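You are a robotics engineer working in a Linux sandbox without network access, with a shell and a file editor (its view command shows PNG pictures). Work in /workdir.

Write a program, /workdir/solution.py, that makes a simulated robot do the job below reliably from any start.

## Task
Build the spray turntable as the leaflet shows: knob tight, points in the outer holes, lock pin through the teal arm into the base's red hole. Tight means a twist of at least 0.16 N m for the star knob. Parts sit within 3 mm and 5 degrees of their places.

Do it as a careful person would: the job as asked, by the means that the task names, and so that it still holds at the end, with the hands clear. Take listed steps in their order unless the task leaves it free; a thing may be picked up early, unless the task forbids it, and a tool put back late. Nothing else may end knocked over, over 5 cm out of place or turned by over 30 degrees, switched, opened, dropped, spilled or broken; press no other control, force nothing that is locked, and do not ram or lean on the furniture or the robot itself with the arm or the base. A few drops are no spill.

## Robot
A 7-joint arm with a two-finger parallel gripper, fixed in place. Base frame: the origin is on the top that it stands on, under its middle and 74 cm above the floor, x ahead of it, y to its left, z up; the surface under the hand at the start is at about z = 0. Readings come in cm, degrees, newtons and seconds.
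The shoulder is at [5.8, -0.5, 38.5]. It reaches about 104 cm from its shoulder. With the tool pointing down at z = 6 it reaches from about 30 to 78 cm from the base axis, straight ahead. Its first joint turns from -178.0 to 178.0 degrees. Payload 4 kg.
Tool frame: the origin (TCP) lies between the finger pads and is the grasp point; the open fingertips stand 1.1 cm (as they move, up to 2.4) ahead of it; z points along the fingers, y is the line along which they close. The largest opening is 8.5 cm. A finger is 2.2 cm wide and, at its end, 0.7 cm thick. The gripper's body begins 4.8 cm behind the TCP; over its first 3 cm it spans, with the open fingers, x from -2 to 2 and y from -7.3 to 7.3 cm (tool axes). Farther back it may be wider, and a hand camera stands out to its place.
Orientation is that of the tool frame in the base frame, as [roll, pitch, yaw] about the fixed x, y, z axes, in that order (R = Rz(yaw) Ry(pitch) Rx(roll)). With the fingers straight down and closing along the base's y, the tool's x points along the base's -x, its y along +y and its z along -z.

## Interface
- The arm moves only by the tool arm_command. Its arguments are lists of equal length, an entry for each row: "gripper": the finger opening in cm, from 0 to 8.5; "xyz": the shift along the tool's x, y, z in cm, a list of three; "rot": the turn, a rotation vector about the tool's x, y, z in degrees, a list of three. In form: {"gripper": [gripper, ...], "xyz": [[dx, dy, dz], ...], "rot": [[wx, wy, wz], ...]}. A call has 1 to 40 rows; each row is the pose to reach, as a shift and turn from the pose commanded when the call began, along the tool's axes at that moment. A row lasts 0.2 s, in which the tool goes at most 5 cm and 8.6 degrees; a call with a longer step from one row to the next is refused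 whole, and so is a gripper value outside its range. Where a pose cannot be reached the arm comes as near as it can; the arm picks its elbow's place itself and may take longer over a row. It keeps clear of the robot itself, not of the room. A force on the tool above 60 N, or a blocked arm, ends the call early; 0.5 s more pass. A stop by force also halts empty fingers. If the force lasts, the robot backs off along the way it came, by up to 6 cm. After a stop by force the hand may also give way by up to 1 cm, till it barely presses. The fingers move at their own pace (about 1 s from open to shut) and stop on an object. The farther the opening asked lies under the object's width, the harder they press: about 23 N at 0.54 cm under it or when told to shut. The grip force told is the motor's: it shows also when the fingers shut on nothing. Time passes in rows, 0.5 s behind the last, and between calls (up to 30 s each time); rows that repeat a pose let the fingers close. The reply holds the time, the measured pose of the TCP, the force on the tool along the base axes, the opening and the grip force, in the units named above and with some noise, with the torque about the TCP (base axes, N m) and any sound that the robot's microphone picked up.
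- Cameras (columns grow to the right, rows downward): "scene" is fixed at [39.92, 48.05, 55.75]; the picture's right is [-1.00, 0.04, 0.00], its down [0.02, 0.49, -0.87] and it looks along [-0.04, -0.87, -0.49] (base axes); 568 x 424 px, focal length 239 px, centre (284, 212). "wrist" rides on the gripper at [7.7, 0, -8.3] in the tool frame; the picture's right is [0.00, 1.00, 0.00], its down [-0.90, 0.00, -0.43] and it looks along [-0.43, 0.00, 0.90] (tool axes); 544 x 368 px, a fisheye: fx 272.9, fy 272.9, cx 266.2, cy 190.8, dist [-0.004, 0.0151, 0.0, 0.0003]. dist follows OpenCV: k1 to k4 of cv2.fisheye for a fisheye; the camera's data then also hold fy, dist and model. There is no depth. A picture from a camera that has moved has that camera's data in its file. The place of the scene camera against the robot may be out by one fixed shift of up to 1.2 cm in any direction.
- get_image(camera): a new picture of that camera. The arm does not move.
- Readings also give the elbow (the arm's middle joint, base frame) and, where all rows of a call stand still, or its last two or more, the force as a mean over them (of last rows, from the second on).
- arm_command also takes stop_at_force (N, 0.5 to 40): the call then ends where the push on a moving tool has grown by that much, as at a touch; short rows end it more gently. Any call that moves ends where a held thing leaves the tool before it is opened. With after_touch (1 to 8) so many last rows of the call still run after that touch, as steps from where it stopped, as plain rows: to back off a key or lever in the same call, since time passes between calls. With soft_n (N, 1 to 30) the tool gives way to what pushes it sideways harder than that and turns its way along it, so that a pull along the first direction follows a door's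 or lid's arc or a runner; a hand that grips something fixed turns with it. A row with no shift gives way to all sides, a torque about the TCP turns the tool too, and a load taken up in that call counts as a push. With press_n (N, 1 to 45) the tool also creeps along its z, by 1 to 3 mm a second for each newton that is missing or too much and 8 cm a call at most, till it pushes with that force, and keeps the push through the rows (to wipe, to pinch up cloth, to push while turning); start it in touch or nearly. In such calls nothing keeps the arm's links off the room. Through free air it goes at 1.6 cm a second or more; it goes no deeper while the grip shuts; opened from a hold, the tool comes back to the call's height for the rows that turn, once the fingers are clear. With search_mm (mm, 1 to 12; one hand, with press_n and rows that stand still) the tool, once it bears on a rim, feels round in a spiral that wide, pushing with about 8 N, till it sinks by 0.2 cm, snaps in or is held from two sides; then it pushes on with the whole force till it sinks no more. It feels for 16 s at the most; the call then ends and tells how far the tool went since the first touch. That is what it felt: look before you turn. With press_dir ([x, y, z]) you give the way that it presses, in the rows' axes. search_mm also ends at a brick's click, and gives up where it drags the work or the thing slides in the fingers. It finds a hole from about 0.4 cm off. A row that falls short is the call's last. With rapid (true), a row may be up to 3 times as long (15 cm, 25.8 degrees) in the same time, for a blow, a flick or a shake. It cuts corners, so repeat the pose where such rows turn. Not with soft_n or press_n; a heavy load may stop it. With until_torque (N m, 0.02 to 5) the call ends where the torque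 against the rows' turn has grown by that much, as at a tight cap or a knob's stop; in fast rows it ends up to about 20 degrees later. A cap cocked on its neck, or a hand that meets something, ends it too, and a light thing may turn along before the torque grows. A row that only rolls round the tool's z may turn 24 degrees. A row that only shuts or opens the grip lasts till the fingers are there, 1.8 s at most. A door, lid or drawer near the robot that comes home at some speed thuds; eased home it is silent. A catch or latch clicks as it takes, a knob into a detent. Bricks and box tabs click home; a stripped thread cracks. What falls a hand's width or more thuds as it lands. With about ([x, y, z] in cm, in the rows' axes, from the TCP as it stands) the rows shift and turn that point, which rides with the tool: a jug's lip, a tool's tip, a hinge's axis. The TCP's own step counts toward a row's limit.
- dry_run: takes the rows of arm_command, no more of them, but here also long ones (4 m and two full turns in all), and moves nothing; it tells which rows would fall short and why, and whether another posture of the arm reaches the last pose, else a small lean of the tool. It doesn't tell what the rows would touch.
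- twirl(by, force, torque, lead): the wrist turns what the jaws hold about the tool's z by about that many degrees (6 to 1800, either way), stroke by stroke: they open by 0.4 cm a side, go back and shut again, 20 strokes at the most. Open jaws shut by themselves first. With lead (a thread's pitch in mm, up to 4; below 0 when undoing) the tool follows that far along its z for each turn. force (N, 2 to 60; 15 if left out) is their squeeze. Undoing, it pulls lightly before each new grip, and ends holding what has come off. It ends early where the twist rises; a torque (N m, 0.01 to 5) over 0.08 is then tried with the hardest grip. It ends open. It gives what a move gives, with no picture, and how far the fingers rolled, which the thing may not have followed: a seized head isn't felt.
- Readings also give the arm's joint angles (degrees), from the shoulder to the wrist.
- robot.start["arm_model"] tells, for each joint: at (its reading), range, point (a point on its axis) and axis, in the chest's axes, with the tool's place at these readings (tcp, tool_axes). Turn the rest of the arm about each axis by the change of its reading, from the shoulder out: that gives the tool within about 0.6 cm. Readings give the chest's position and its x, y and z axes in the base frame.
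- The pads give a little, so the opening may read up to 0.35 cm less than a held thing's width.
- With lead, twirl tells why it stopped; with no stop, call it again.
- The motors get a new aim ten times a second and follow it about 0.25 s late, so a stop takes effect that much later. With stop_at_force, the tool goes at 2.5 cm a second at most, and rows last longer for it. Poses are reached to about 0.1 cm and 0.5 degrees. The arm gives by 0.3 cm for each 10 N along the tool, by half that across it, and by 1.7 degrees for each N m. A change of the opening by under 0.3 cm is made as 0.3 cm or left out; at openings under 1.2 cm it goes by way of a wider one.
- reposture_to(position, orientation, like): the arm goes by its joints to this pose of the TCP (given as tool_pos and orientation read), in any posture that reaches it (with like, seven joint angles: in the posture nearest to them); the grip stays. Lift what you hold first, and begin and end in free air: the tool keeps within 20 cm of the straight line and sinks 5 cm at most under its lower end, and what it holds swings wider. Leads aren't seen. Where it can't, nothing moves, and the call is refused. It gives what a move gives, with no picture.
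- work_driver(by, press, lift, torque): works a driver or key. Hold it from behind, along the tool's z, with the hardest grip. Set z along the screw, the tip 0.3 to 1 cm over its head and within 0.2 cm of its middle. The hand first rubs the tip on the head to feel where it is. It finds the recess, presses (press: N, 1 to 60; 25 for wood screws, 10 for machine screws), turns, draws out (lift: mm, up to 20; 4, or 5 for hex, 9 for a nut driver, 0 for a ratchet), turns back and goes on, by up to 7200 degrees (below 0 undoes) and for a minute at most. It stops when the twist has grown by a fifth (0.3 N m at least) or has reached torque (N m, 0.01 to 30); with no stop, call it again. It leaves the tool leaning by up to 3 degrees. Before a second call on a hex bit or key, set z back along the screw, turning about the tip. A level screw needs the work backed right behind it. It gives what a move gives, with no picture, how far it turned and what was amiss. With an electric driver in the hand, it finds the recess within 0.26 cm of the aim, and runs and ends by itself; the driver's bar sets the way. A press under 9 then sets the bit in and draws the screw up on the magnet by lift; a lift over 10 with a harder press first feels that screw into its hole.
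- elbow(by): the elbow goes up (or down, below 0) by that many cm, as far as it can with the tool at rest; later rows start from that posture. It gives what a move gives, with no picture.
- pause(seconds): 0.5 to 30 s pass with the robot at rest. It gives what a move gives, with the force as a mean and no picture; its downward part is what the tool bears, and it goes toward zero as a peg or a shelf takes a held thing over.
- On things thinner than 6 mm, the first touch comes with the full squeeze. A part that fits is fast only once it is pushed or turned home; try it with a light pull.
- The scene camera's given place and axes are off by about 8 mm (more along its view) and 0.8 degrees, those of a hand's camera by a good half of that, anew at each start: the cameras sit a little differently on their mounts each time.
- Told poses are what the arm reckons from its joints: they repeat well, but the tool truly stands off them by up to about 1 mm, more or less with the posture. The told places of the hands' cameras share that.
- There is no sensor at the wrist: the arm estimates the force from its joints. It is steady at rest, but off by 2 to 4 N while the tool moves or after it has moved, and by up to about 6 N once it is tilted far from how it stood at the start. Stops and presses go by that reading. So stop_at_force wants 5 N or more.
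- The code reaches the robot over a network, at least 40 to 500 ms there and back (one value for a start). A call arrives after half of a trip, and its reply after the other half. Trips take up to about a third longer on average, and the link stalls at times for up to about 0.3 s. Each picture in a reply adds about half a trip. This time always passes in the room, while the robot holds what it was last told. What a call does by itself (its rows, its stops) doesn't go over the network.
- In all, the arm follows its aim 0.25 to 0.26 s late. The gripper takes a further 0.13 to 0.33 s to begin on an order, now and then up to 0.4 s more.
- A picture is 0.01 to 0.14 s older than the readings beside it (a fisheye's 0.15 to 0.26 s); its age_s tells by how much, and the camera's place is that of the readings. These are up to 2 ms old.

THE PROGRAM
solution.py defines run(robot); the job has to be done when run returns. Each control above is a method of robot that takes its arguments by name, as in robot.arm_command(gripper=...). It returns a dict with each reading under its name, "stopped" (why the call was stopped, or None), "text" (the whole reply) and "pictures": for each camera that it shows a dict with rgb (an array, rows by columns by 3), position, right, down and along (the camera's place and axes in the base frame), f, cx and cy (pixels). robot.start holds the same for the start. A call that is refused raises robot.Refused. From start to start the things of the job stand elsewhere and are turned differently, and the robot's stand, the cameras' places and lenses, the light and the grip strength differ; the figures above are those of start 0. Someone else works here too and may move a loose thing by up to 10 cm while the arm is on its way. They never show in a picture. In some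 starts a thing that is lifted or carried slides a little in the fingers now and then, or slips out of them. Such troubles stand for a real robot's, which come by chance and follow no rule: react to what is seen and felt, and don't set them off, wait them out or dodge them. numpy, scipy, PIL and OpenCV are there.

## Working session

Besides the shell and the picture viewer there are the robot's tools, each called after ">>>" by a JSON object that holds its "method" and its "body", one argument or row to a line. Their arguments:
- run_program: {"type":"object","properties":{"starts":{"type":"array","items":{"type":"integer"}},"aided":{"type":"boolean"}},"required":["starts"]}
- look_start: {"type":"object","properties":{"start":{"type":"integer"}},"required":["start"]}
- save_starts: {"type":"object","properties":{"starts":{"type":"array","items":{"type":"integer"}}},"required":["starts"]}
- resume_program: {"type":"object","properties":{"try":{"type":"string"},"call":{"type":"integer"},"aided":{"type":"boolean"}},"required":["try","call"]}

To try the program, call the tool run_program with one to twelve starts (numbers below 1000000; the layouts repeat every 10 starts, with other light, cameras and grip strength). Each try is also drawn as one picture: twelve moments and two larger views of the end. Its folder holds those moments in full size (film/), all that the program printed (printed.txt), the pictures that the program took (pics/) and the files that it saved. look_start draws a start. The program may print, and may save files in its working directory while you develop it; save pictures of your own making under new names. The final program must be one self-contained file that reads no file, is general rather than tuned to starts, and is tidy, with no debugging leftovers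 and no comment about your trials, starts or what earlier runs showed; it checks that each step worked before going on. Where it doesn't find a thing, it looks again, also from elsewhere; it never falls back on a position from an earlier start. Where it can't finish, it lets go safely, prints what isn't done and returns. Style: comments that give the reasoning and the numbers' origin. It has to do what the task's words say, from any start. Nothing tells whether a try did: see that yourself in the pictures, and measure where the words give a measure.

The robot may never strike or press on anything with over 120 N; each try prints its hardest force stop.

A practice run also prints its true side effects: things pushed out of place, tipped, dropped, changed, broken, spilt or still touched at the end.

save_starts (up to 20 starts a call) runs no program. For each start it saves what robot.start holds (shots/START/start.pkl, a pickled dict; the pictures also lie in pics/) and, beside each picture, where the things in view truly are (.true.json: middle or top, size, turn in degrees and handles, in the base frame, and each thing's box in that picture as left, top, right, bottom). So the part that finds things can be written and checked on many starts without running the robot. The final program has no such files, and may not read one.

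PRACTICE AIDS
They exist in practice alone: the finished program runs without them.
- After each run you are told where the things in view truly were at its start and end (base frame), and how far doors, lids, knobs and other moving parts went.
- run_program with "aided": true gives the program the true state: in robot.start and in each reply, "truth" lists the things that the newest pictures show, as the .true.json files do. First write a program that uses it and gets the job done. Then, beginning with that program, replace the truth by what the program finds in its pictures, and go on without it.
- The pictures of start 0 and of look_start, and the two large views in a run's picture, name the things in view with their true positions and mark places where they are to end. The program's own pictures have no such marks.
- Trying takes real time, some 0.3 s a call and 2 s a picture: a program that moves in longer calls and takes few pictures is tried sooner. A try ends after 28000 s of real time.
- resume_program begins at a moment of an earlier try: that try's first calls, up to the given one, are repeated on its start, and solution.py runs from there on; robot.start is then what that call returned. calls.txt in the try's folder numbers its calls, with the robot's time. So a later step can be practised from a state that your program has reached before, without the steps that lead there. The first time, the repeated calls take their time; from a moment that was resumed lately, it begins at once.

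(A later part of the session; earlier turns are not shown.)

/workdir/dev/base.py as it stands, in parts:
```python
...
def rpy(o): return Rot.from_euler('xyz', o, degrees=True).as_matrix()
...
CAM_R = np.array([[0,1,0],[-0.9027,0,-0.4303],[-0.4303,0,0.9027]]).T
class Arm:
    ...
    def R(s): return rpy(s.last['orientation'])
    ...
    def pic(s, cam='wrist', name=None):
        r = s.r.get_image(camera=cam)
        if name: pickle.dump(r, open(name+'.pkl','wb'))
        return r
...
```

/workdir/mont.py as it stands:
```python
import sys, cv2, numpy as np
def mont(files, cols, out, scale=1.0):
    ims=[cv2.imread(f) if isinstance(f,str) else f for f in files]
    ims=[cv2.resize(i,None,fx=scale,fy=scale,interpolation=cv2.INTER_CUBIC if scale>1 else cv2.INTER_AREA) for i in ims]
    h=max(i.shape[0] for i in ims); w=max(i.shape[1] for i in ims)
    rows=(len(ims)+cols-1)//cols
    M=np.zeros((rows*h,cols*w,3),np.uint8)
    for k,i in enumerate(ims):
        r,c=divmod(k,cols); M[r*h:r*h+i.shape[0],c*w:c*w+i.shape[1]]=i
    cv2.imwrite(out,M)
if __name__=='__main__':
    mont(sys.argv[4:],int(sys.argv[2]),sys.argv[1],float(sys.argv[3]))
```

View /workdir/v/a.png

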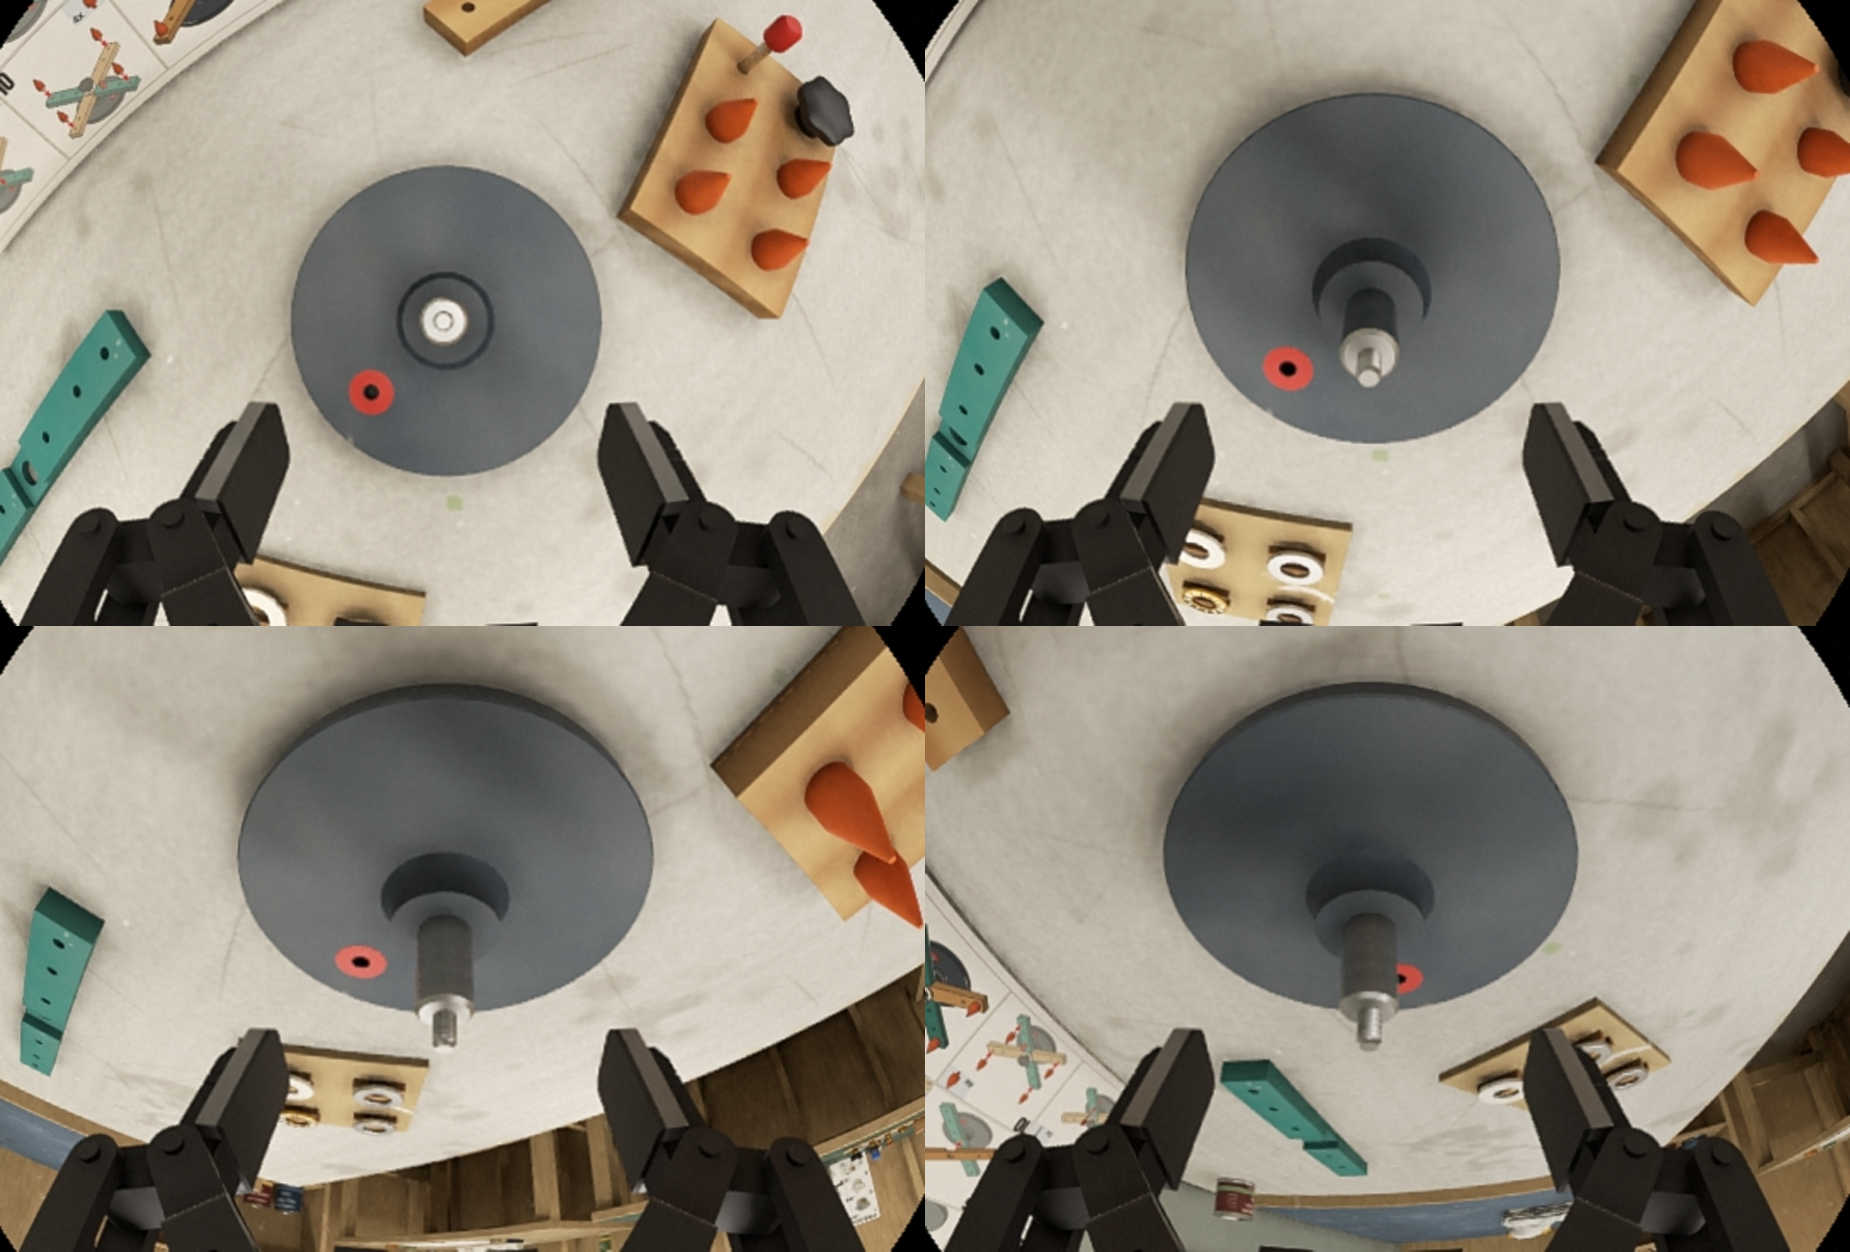

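View /workdir/v/b.png

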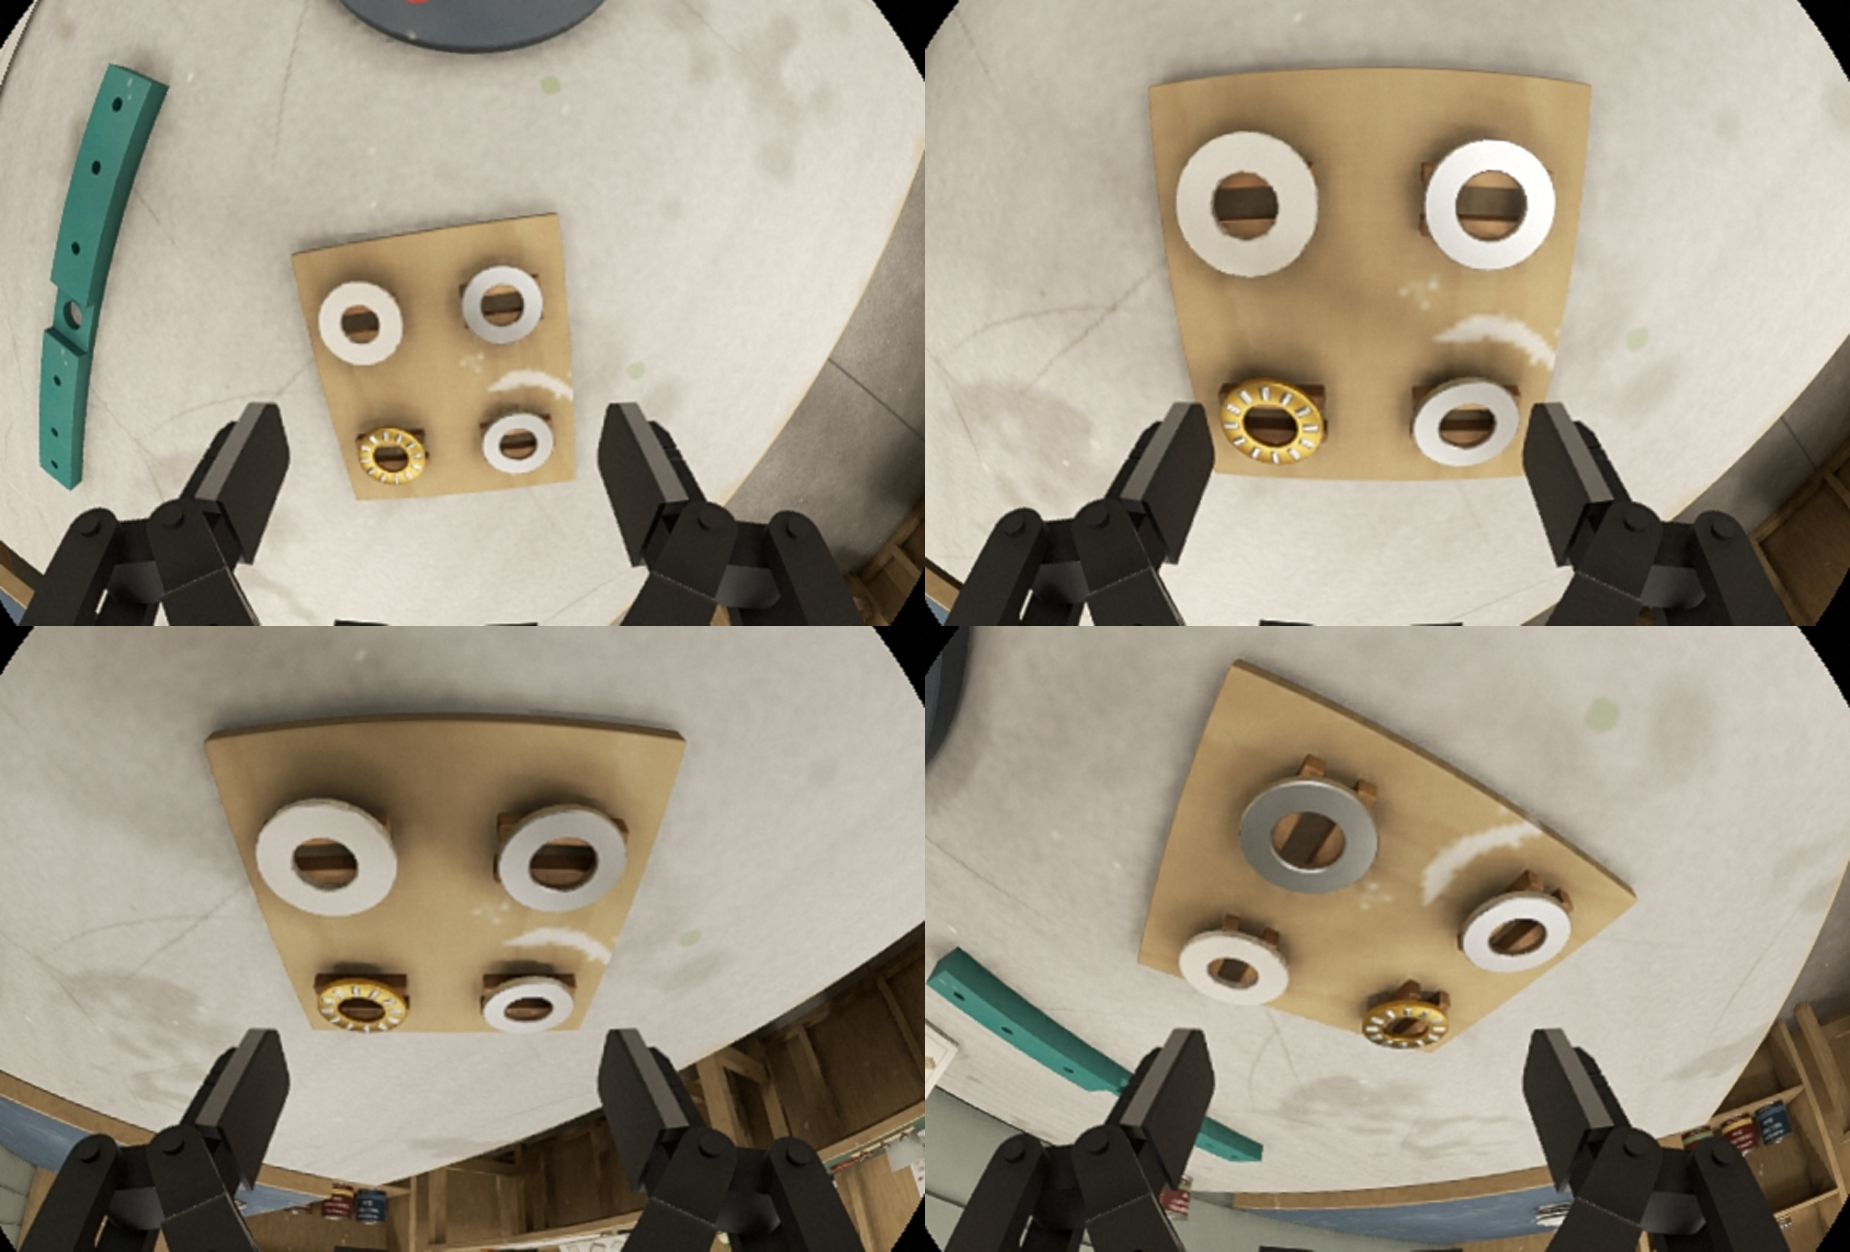

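View /workdir/v/c.png

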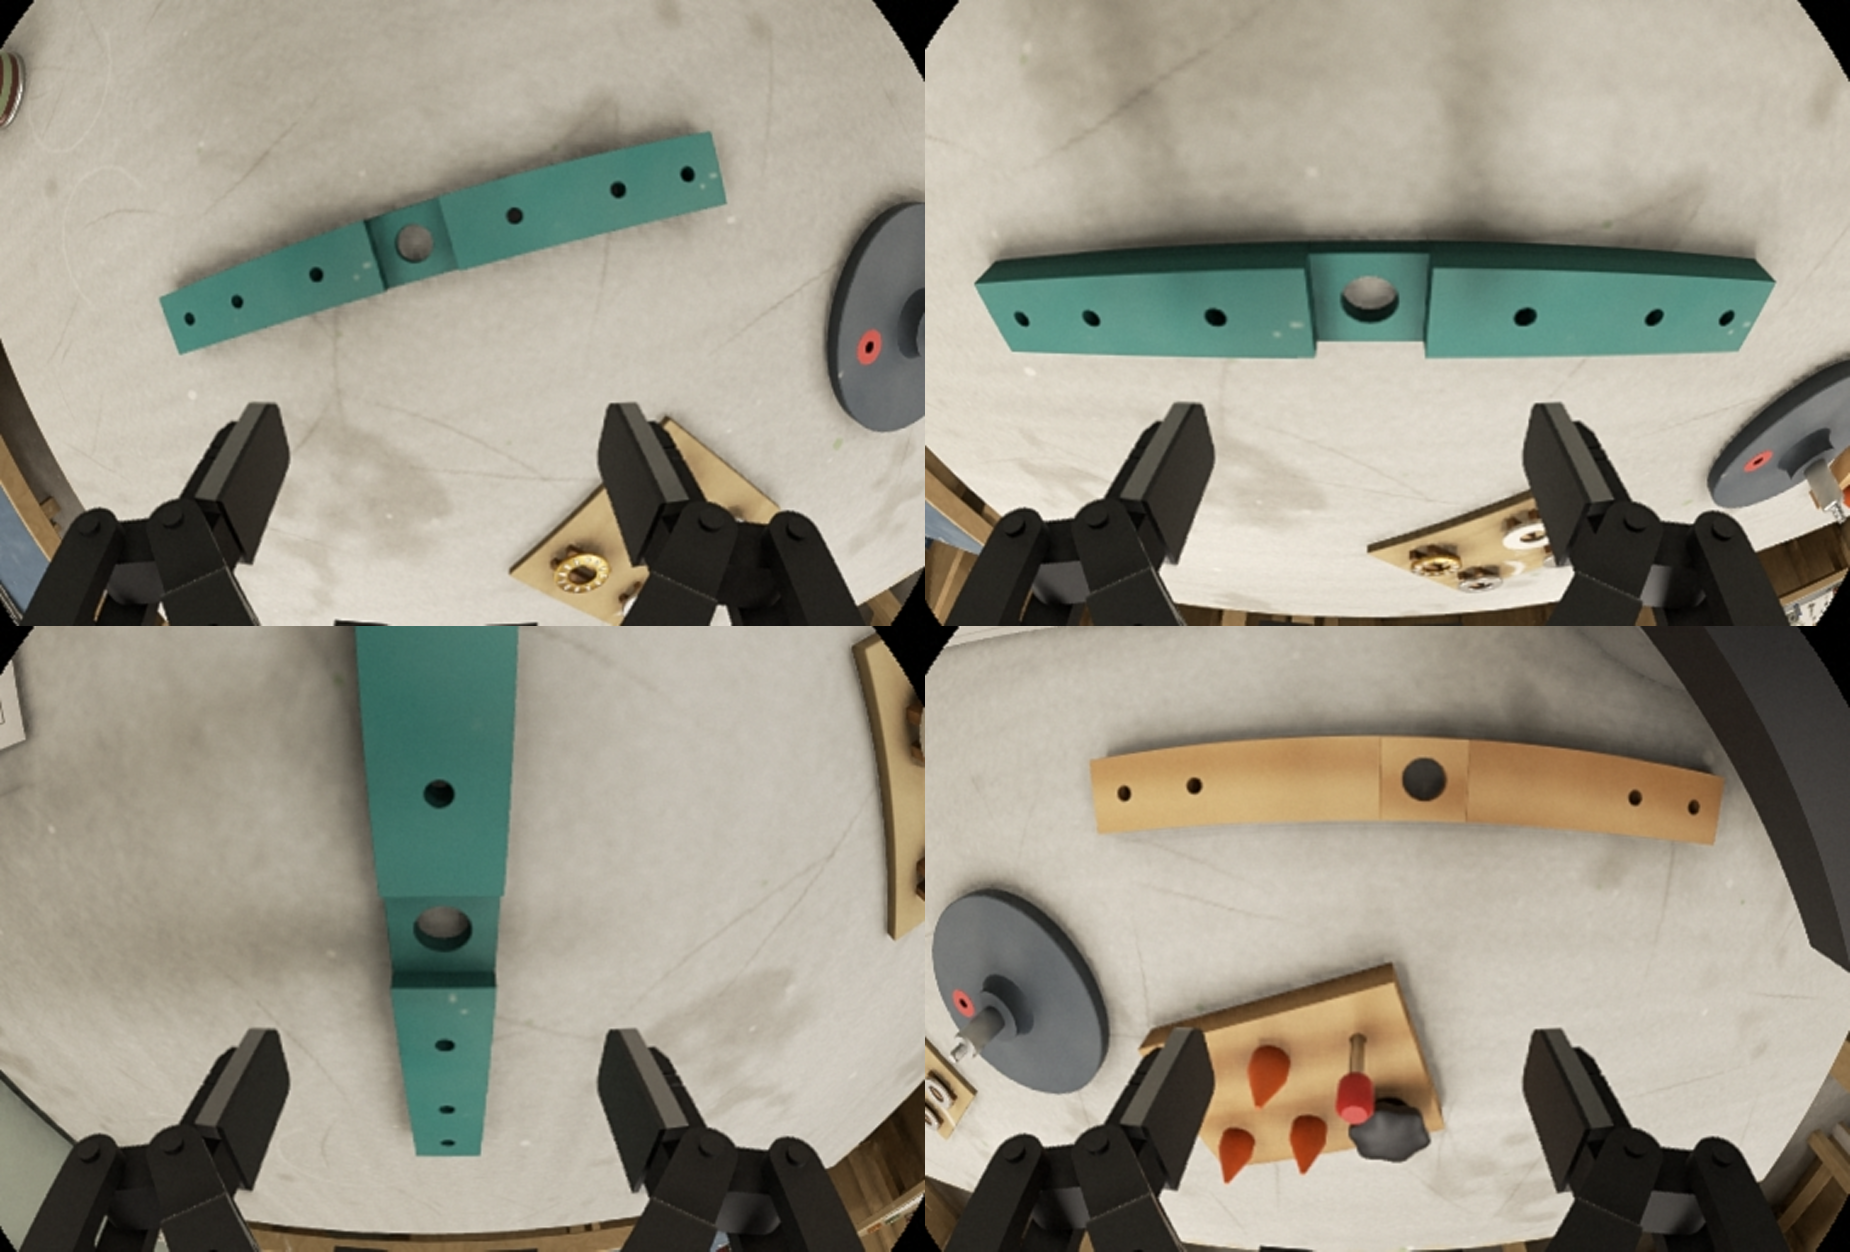

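View /workdir/v/d.png

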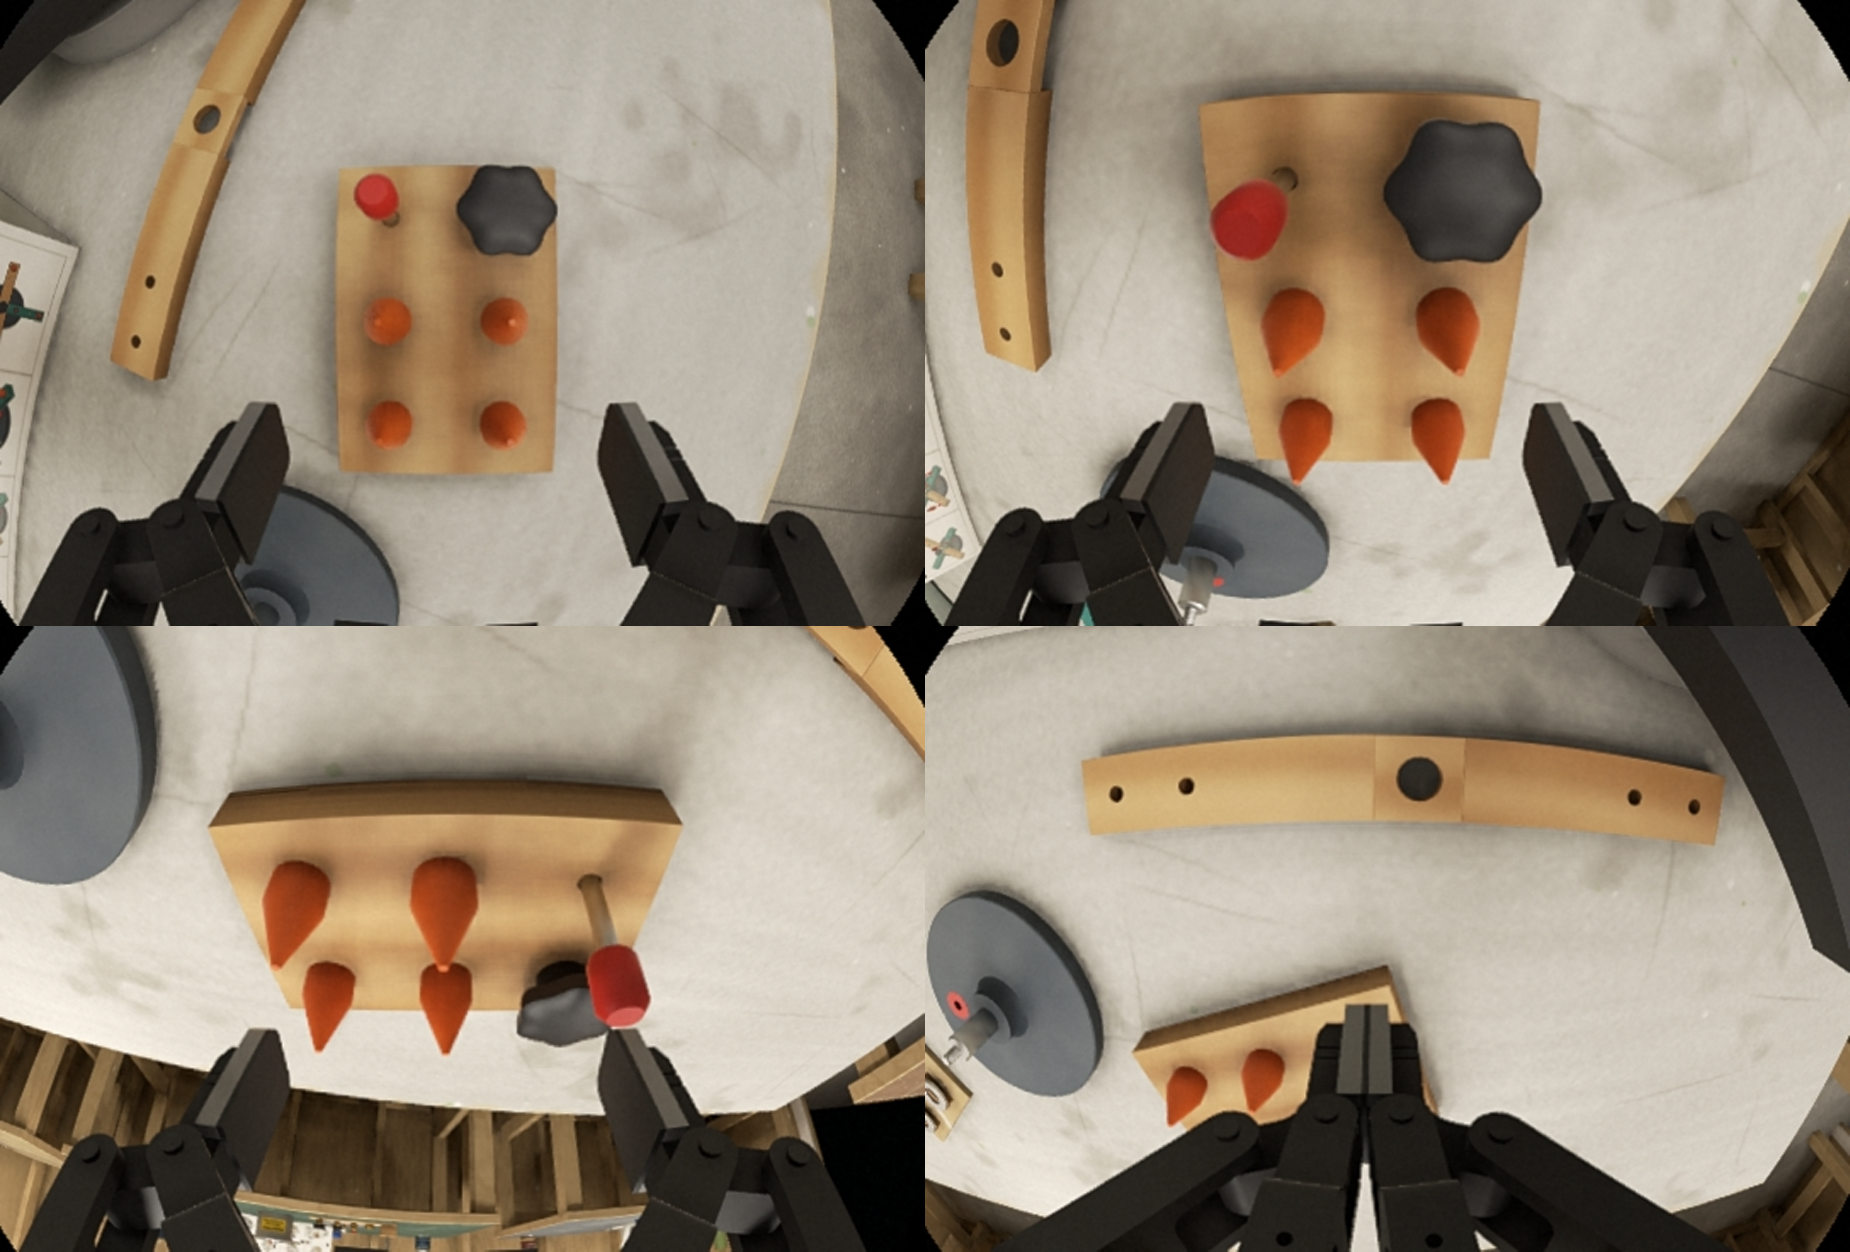

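```bash
cd /workdir; python3 - <<'EOF'
exec(open('dev/base.py').read())
import glob,json,re
np.set_printoptions(precision=4,suppress=True,linewidth=150)
for s in range(20):
    d=pickle.load(open(f'shots/{s}/start.pkl','rb'))
    w=d['pictures']['wrist']; R=rpy(d['orientation']); p=np.array(d['tool_pos'])
    C=np.array([w['right'],w['down'],w['along']]).T
    print(s,R.T@(w['position']-p), Rot.from_matrix(CAM_R.T@R.T@C).as_rotvec(degrees=True).round(2), w['f'],w['fy'],w['cx'],w['cy'],w['dist'],w['rgb'].shape, d['pictures']['scene']['f'],d['pictures']['scene']['rgb'].shape, d['pictures']['scene'].get('dist'))
r=pickle.load(open('runs/004_start0/base1.pkl','rb')); print({k:v for k,v in r.items() if k not in('pictures','truth')}); print(r['truth'][:2])
EOF
cat runs/004_start0/printed.txt | tail -3
```

```text
0 [ 7.63  0.04 -8.24] [ 0.   -0.02  0.01] 272.9 272.9 266.2 190.8 [-0.004   0.0151  0.      0.0003] (368, 544, 3) 238.9 (424, 568, 3) None
1 [ 7.62   -0.0055 -8.28  ] [ 0.06  0.01 -0.05] 272.9 272.9 266.2 190.8 [-0.004   0.0151  0.      0.0003] (368, 544, 3) 260.3 (424, 568, 3) None
2 [ 7.7   0.03 -8.21] [0.04 0.04 0.02] 272.9 272.9 266.2 190.8 [-0.004   0.0151  0.      0.0003] (368, 544, 3) 265.9 (424, 568, 3) None
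3 [ 7.65 -0.03 -8.25] [-0.    0.   -0.05] 272.9 272.9 266.2 190.8 [-0.004   0.0151  0.      0.0003] (368, 544, 3) 235.4 (424, 568, 3) None
4 [ 7.6856  0.02   -8.2434] [0.04 0.14 0.06] 272.9 272.9 266.2 190.8 [-0.004   0.0151  0.      0.0003] (368, 544, 3) 241.6 (424, 568, 3) None
5 [ 7.7101 -0.0321 -8.2601] [-0.05 -0.11  0.01] 272.9 272.9 266.2 190.8 [-0.004   0.0151  0.      0.0003] (368, 544, 3) 215.4 (424, 568, 3) None
6 [ 7.75   -0.0308 -8.22  ] [-0.02  0.06 -0.01] 272.9 272.9 266.2 190.8 [-0.004   0.0151  0.      0.0003] (368, 544, 3) 278.2 (424, 568, 3) None
7 [ 7.6556 -0.0334 -8.2434] [-0.07  0.03 -0.09] 272.9 272.9 266.2 190.8 [-0.004   0.0151  0.      0.0003] (368, 544, 3) 204.2 (424, 568, 3) None
8 [ 7.68 -0.03 -8.28] [0.01 0.1  0.03] 272.9 272.9 266.2 190.8 [-0.004   0.0151  0.      0.0003] (368, 544, 3) 257.6 (424, 568, 3) None
9 [ 7.6356 -0.0034 -8.2633] [ 0.09  0.04 -0.01] 272.9 272.9 266.2 190.8 [-0.004   0.0151  0.      0.0003] (368, 544, 3) 203.7 (424, 568, 3) None
10 [ 7.7156 -0.0535 -8.2235] [ 0.07 -0.03  0.08] 272.9 272.9 266.2 190.8 [-0.004   0.0151  0.      0.0003] (368, 544, 3) 223.9 (424, 568, 3) None
11 [ 7.7658 -0.0464 -8.2236] [ 0.07 -0.04  0.09] 272.9 272.9 266.2 190.8 [-0.004   0.0151  0.      0.0003] (368, 544, 3) 231.5 (424, 568, 3) None
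12 [ 7.67 -0.02 -8.24] [-0.01  0.01  0.03] 272.9 272.9 266.2 190.8 [-0.004   0.0151  0.      0.0003] (368, 544, 3) 231.9 (424, 568, 3) None
13 [ 7.64  0.02 -8.23] [-0.05 -0.09 -0.02] 272.9 272.9 266.2 190.8 [-0.004   0.0151  0.      0.0003] (368, 544, 3) 239.2 (424, 568, 3) None
14 [ 7.7256 -0.02   -8.2335] [-0.01  0.12  0.  ] 272.9 272.9 266.2 190.8 [-0.004   0.0151  0.      0.0003] (368, 544, 3) 248.0 (424, 568, 3) None
15 [ 7.71    0.0165 -8.28  ] [-0.05  0.09 -0.09] 272.9 272.9 266.2 190.8 [-0.004   0.0151  0.      0.0003] (368, 544, 3) 266.0 (424, 568, 3) None
16 [ 7.66  0.04 -8.25] [-0.06 -0.05 -0.02] 272.9 272.9 266.2 190.8 [-0.004   0.0151  0.      0.0003] (368, 544, 3) 231.5 (424, 568, 3) None
17 [ 7.71  0.02 -8.27] [ 0.08 -0.02 -0.04] 272.9 272.9 266.2 190.8 [-0.004   0.0151  0.      0.0003] (368, 544, 3) 190.3 (424, 568, 3) None
18 [ 7.6899 -0.0534 -8.27  ] [-0.03 -0.02 -0.01] 272.9 272.9 266.2 190.8 [-0.004   0.0151  0.      0.0003] (368, 544, 3) 215.7 (424, 568, 3) None
19 [ 7.64  0.01 -8.24] [ 0.   -0.08 -0.02] 272.9 272.9 266.2 190.8 [-0.004   0.0151  0.      0.0003] (368, 544, 3) 253.9 (424, 568, 3) None
{'stopped': None, 'text': 'taken', 'taken': ''}
[{'name': 'turntable base', 'centre': [51.9, -11.7, 4.1], 'size': [17.0, 17.0, 8.1], 'yaw': -46.0, 'tilt': 0, 'foot_top_z': [0.0, 8.1]}, {'name': 'bearing race', 'centre': [80.2, -18.6, 1.8], 'size': [4.0, 4.0, 0.4], 'yaw': 170.0, 'tilt': 0, 'foot_top_z': [1.6, 2.0]}]
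blk0 [44.2  6.2 16.3] [44.22, 6.25, 16.3] [180.0, -24.5, 150.2] None [-34.1, 64.0, -64.1, 94.9, -141.8, -71.6, -68.9]
blk1 [40.9  8.1 10.9] [40.91, 8.15, 10.94] [-179.7, 4.2, 149.7] None [-12.9, 45.8, -40.8, 125.3, -111.4, -33.8, -111.7]
blk2 [39.4  4.2 10.9] [39.43, 4.21, 10.83] [-180.0, 24.9, -120.1] None [-42.0, 48.7, -37.6, 137.7, -27.6, -6.8, -76.0]
```

```bash
cd /workdir; cat > dev/vis0.py <<'EOF'
import numpy as np, cv2, pickle
from scipy.spatial.transform import Rotation as Rot
from scipy.optimize import least_squares
np.set_printoptions(precision=3,suppress=True,linewidth=160)
def load(f,cam='wrist'):
    return pickle.load(open(f,'rb'))['pictures'][cam]
def campose(pic,d):
    C=np.array([pic['right'],pic['down'],pic['along']]).T
    u,_,vt=np.linalg.svd(C); C=u@vt
    return np.array(pic['position'])+C@d[:3], C@Rot.from_rotvec(np.radians(d[3:6])).as_matrix()
def proj(pic,d,P):
    c,C=campose(pic,d); q=(np.asarray(P,float)-c)@C
    r=np.hypot(q[...,0],q[...,1]); th=np.arctan2(r,q[...,2]); k=pic['dist']
    td=th*(1+k[0]*th**2+k[1]*th**4+k[2]*th**6+k[3]*th**8); s=td/np.maximum(r,1e-9)
    return np.stack([pic['f']*s*q[...,0]+pic['cx'],pic['fy']*s*q[...,1]+pic['cy']],-1)
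def ray(pic,d,uv):
    c,C=campose(pic,d); uv=np.asarray(uv,float)
    x=(uv[...,0]-pic['cx'])/pic['f']; y=(uv[...,1]-pic['cy'])/pic['fy']; td=np.hypot(x,y); th=td.copy(); k=pic['dist']
    for _ in range(8): th=td/(1+k[0]*th**2+k[1]*th**4+k[2]*th**6+k[3]*th**8)
    s=np.sin(th)/np.maximum(td,1e-9)
    return c,np.stack([x*s,y*s,np.cos(th)],-1)@C.T
def onz(pic,d,uv,z):
    c,v=ray(pic,d,uv); return c+v*((z-c[2])/v[...,2])[...,None]
def plane(pic,d,o,ex,ey,w,h,res):
    gx,gy=np.meshgrid((np.arange(int(w/res))+.5)*res-w/2,h/2-(np.arange(int(h/res))+.5)*res)
    P=np.array(o)+gx[...,None]*np.array(ex)+gy[...,None]*np.array(ey)
    uv=proj(pic,d,P).astype(np.float32)
    return cv2.remap(pic['rgb'][...,::-1].copy(),uv[...,0],uv[...,1],cv2.INTER_CUBIC)
def grid(im,w,h,res,o=(0,0),step=0.5):
    im=im.copy()
    for x in np.arange(np.ceil((o[0]-w/2)/step)*step,o[0]+w/2,step):
        u=int((x-o[0]+w/2)/res); big=abs(x-round(x))<1e-6
        im[::(2 if big else 6),min(u,im.shape[1]-1)]=(0,255,0)
        if big: cv2.putText(im,'%g'%x,(u+2,12),0,0.4,(0,0,255),1)
    for y in np.arange(np.ceil((o[1]-h/2)/step)*step,o[1]+h/2,step):
        v=int((o[1]+h/2-y)/res); big=abs(y-round(y))<1e-6
        im[min(v,im.shape[0]-1),::(2 if big else 6)]=(0,255,0)
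        if big: cv2.putText(im,'%g'%y,(2,v-2),0,0.4,(0,0,255),1)
    return im
EOF
cat > t1.py <<'EOF'
exec(open('dev/vis0.py').read())
import glob
R='runs/004_start0/'
names='base0 base1 base2 base3 brd0 brd1 brd2 brd3 teal0 teal1 teal2 blk0 blk1 blk2 wood0 shut'.split()
pics=[load(R+n+'.pkl') for n in names]
d=np.zeros(6)
# table-plane texture matching through rectified views
sift=cv2.SIFT_create(contrastThreshold=0.004)
F=[]
for p in pics:
    c,C=campose(p,d); o=onz(p,d,np.array([266.,150.]),0); res=0.06
    im=plane(p,d,o,[1,0,0],[0,1,0],50,50,res); g=cv2.cvtColor(im,cv2.COLOR_BGR2GRAY)
    hsv=cv2.cvtColor(im,cv2.COLOR_BGR2HSV); m=((hsv[...,1]<50)&(g>130)).astype(np.uint8); m=cv2.erode(m,np.ones((21,21)))
    k,de=sift.detectAndCompute(g,m); pt=np.array([x.pt for x in k])
    W=np.c_[o[0]+(pt[:,0]+.5)*res-25,o[1]+25-(pt[:,1]+.5)*res,np.zeros(len(pt))]
    F.append((W,proj(p,d,W),de))
M=[]
for i in range(len(pics)):
    for j in range(i):
        ms=cv2.BFMatcher().knnMatch(F[i][2],F[j][2],k=2)
        g=[(a.queryIdx,a.trainIdx) for a,b in ms if a.distance<0.7*b.distance and np.linalg.norm(F[i][0][a.queryIdx]-F[j][0][a.trainIdx])<2]
        if len(g)>5:
            g=np.array(g); M.append((i,j,F[i][1][g[:,0]],F[j][1][g[:,1]]))
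print([(i,j,len(a)) for i,j,a,b in M])
def res(x):
    return np.concatenate([(onz(pics[i],x,a,x[6])-onz(pics[j],x,b,x[6]))[:,:2].ravel() for i,j,a,b in M])
r=least_squares(res,np.zeros(7),loss='cauchy',f_scale=0.05); print(r.x, np.median(abs(res(np.zeros(7)))), np.median(abs(r.fun)))
r=least_squares(lambda x:res(np.r_[x,0]),np.zeros(6),loss='cauchy',f_scale=0.05); print(r.x, np.median(abs(r.fun)))
EOF
python3 t1.py
```

```text
[(1, 0, 69), (2, 0, 37), (2, 1, 65), (3, 0, 21), (3, 1, 16), (3, 2, 37), (4, 0, 29), (4, 1, 43), (4, 2, 28), (4, 3, 28), (5, 4, 45), (6, 1, 9), (6, 3, 7), (6, 4, 24), (6, 5, 66), (7, 1, 15), (7, 2, 14), (7, 3, 8), (7, 4, 25), (7, 5, 31), (7, 6, 31), (8, 0, 31), (8, 1, 44), (8, 2, 39), (8, 3, 6), (8, 4, 41), (8, 5, 32), (8, 6, 51), (8, 7, 27), (9, 0, 7), (9, 1, 16), (9, 2, 6), (9, 4, 21), (9, 5, 12), (9, 6, 36), (9, 7, 20), (9, 8, 76), (10, 4, 15), (10, 5, 47), (10, 6, 56), (10, 7, 18), (10, 8, 70), (10, 9, 45), (11, 0, 9), (11, 1, 10), (11, 2, 7), (12, 0, 7), (12, 2, 11), (12, 3, 12), (12, 11, 56), (13, 0, 8), (13, 1, 15), (13, 2, 29), (13, 3, 16), (13, 4, 10), (13, 11, 22), (13, 12, 32), (14, 0, 15), (14, 1, 11), (14, 11, 23), (14, 12, 18), (14, 13, 35), (15, 0, 18), (15, 1, 7), (15, 11, 19), (15, 12, 7), (15, 13, 35), (15, 14, 57)]
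[ 0.289 -0.01   0.101 -0.559  0.108  0.131 -0.031] 0.17545693660918005 0.036914167137678255
[ 0.289  0.017  0.079 -0.543  0.107  0.129] 0.03744780263719605
```

```bash
cd /workdir; cat > t2.py <<'EOF'
exec(open('dev/vis0.py').read())
from mont import mont
R='runs/004_start0/'
d=np.array([0.289,0.017,0.079,-0.543,0.107,0.129])
def circ(c,r,z,n=90):
    a=np.linspace(0,2*np.pi,n); return np.c_[c[0]+r*np.cos(a),c[1]+r*np.sin(a),np.full(n,z)]
def zoom(p,center,half,S,curves):
    u=proj(p,d,center); x0,y0=(u-half).astype(int)
    M=np.array([[S,0,-x0*S+ (S-1)/2],[0,S,-y0*S+(S-1)/2]],float)
    im=cv2.warpAffine(p['rgb'][...,::-1].copy(),M,(2*half*S,2*half*S),flags=cv2.INTER_CUBIC)
    for c in curves:
        for q in proj(p,d,c)@M[:,:2].T+M[:,2]: cv2.circle(im,(int(round(q[0])),int(round(q[1]))),1,(0,255,0),-1)
    return im
if __name__=='__main__':
    B=[51.9,-11.7]
    cs=[circ(B,8.5,1.2),circ(B,2.6,1.2,40),circ(B,2.2,2.8,40),circ(B,1,2.8,20),circ(B,1,6.4,20),circ(B,0.4,8.1,12)]
    mont([zoom(load(R+f'base{k}.pkl'),B+[4],70,5,cs) for k in range(4)],2,'v/a.png')
EOF
python3 t2.py
```

```text
(no output)
```

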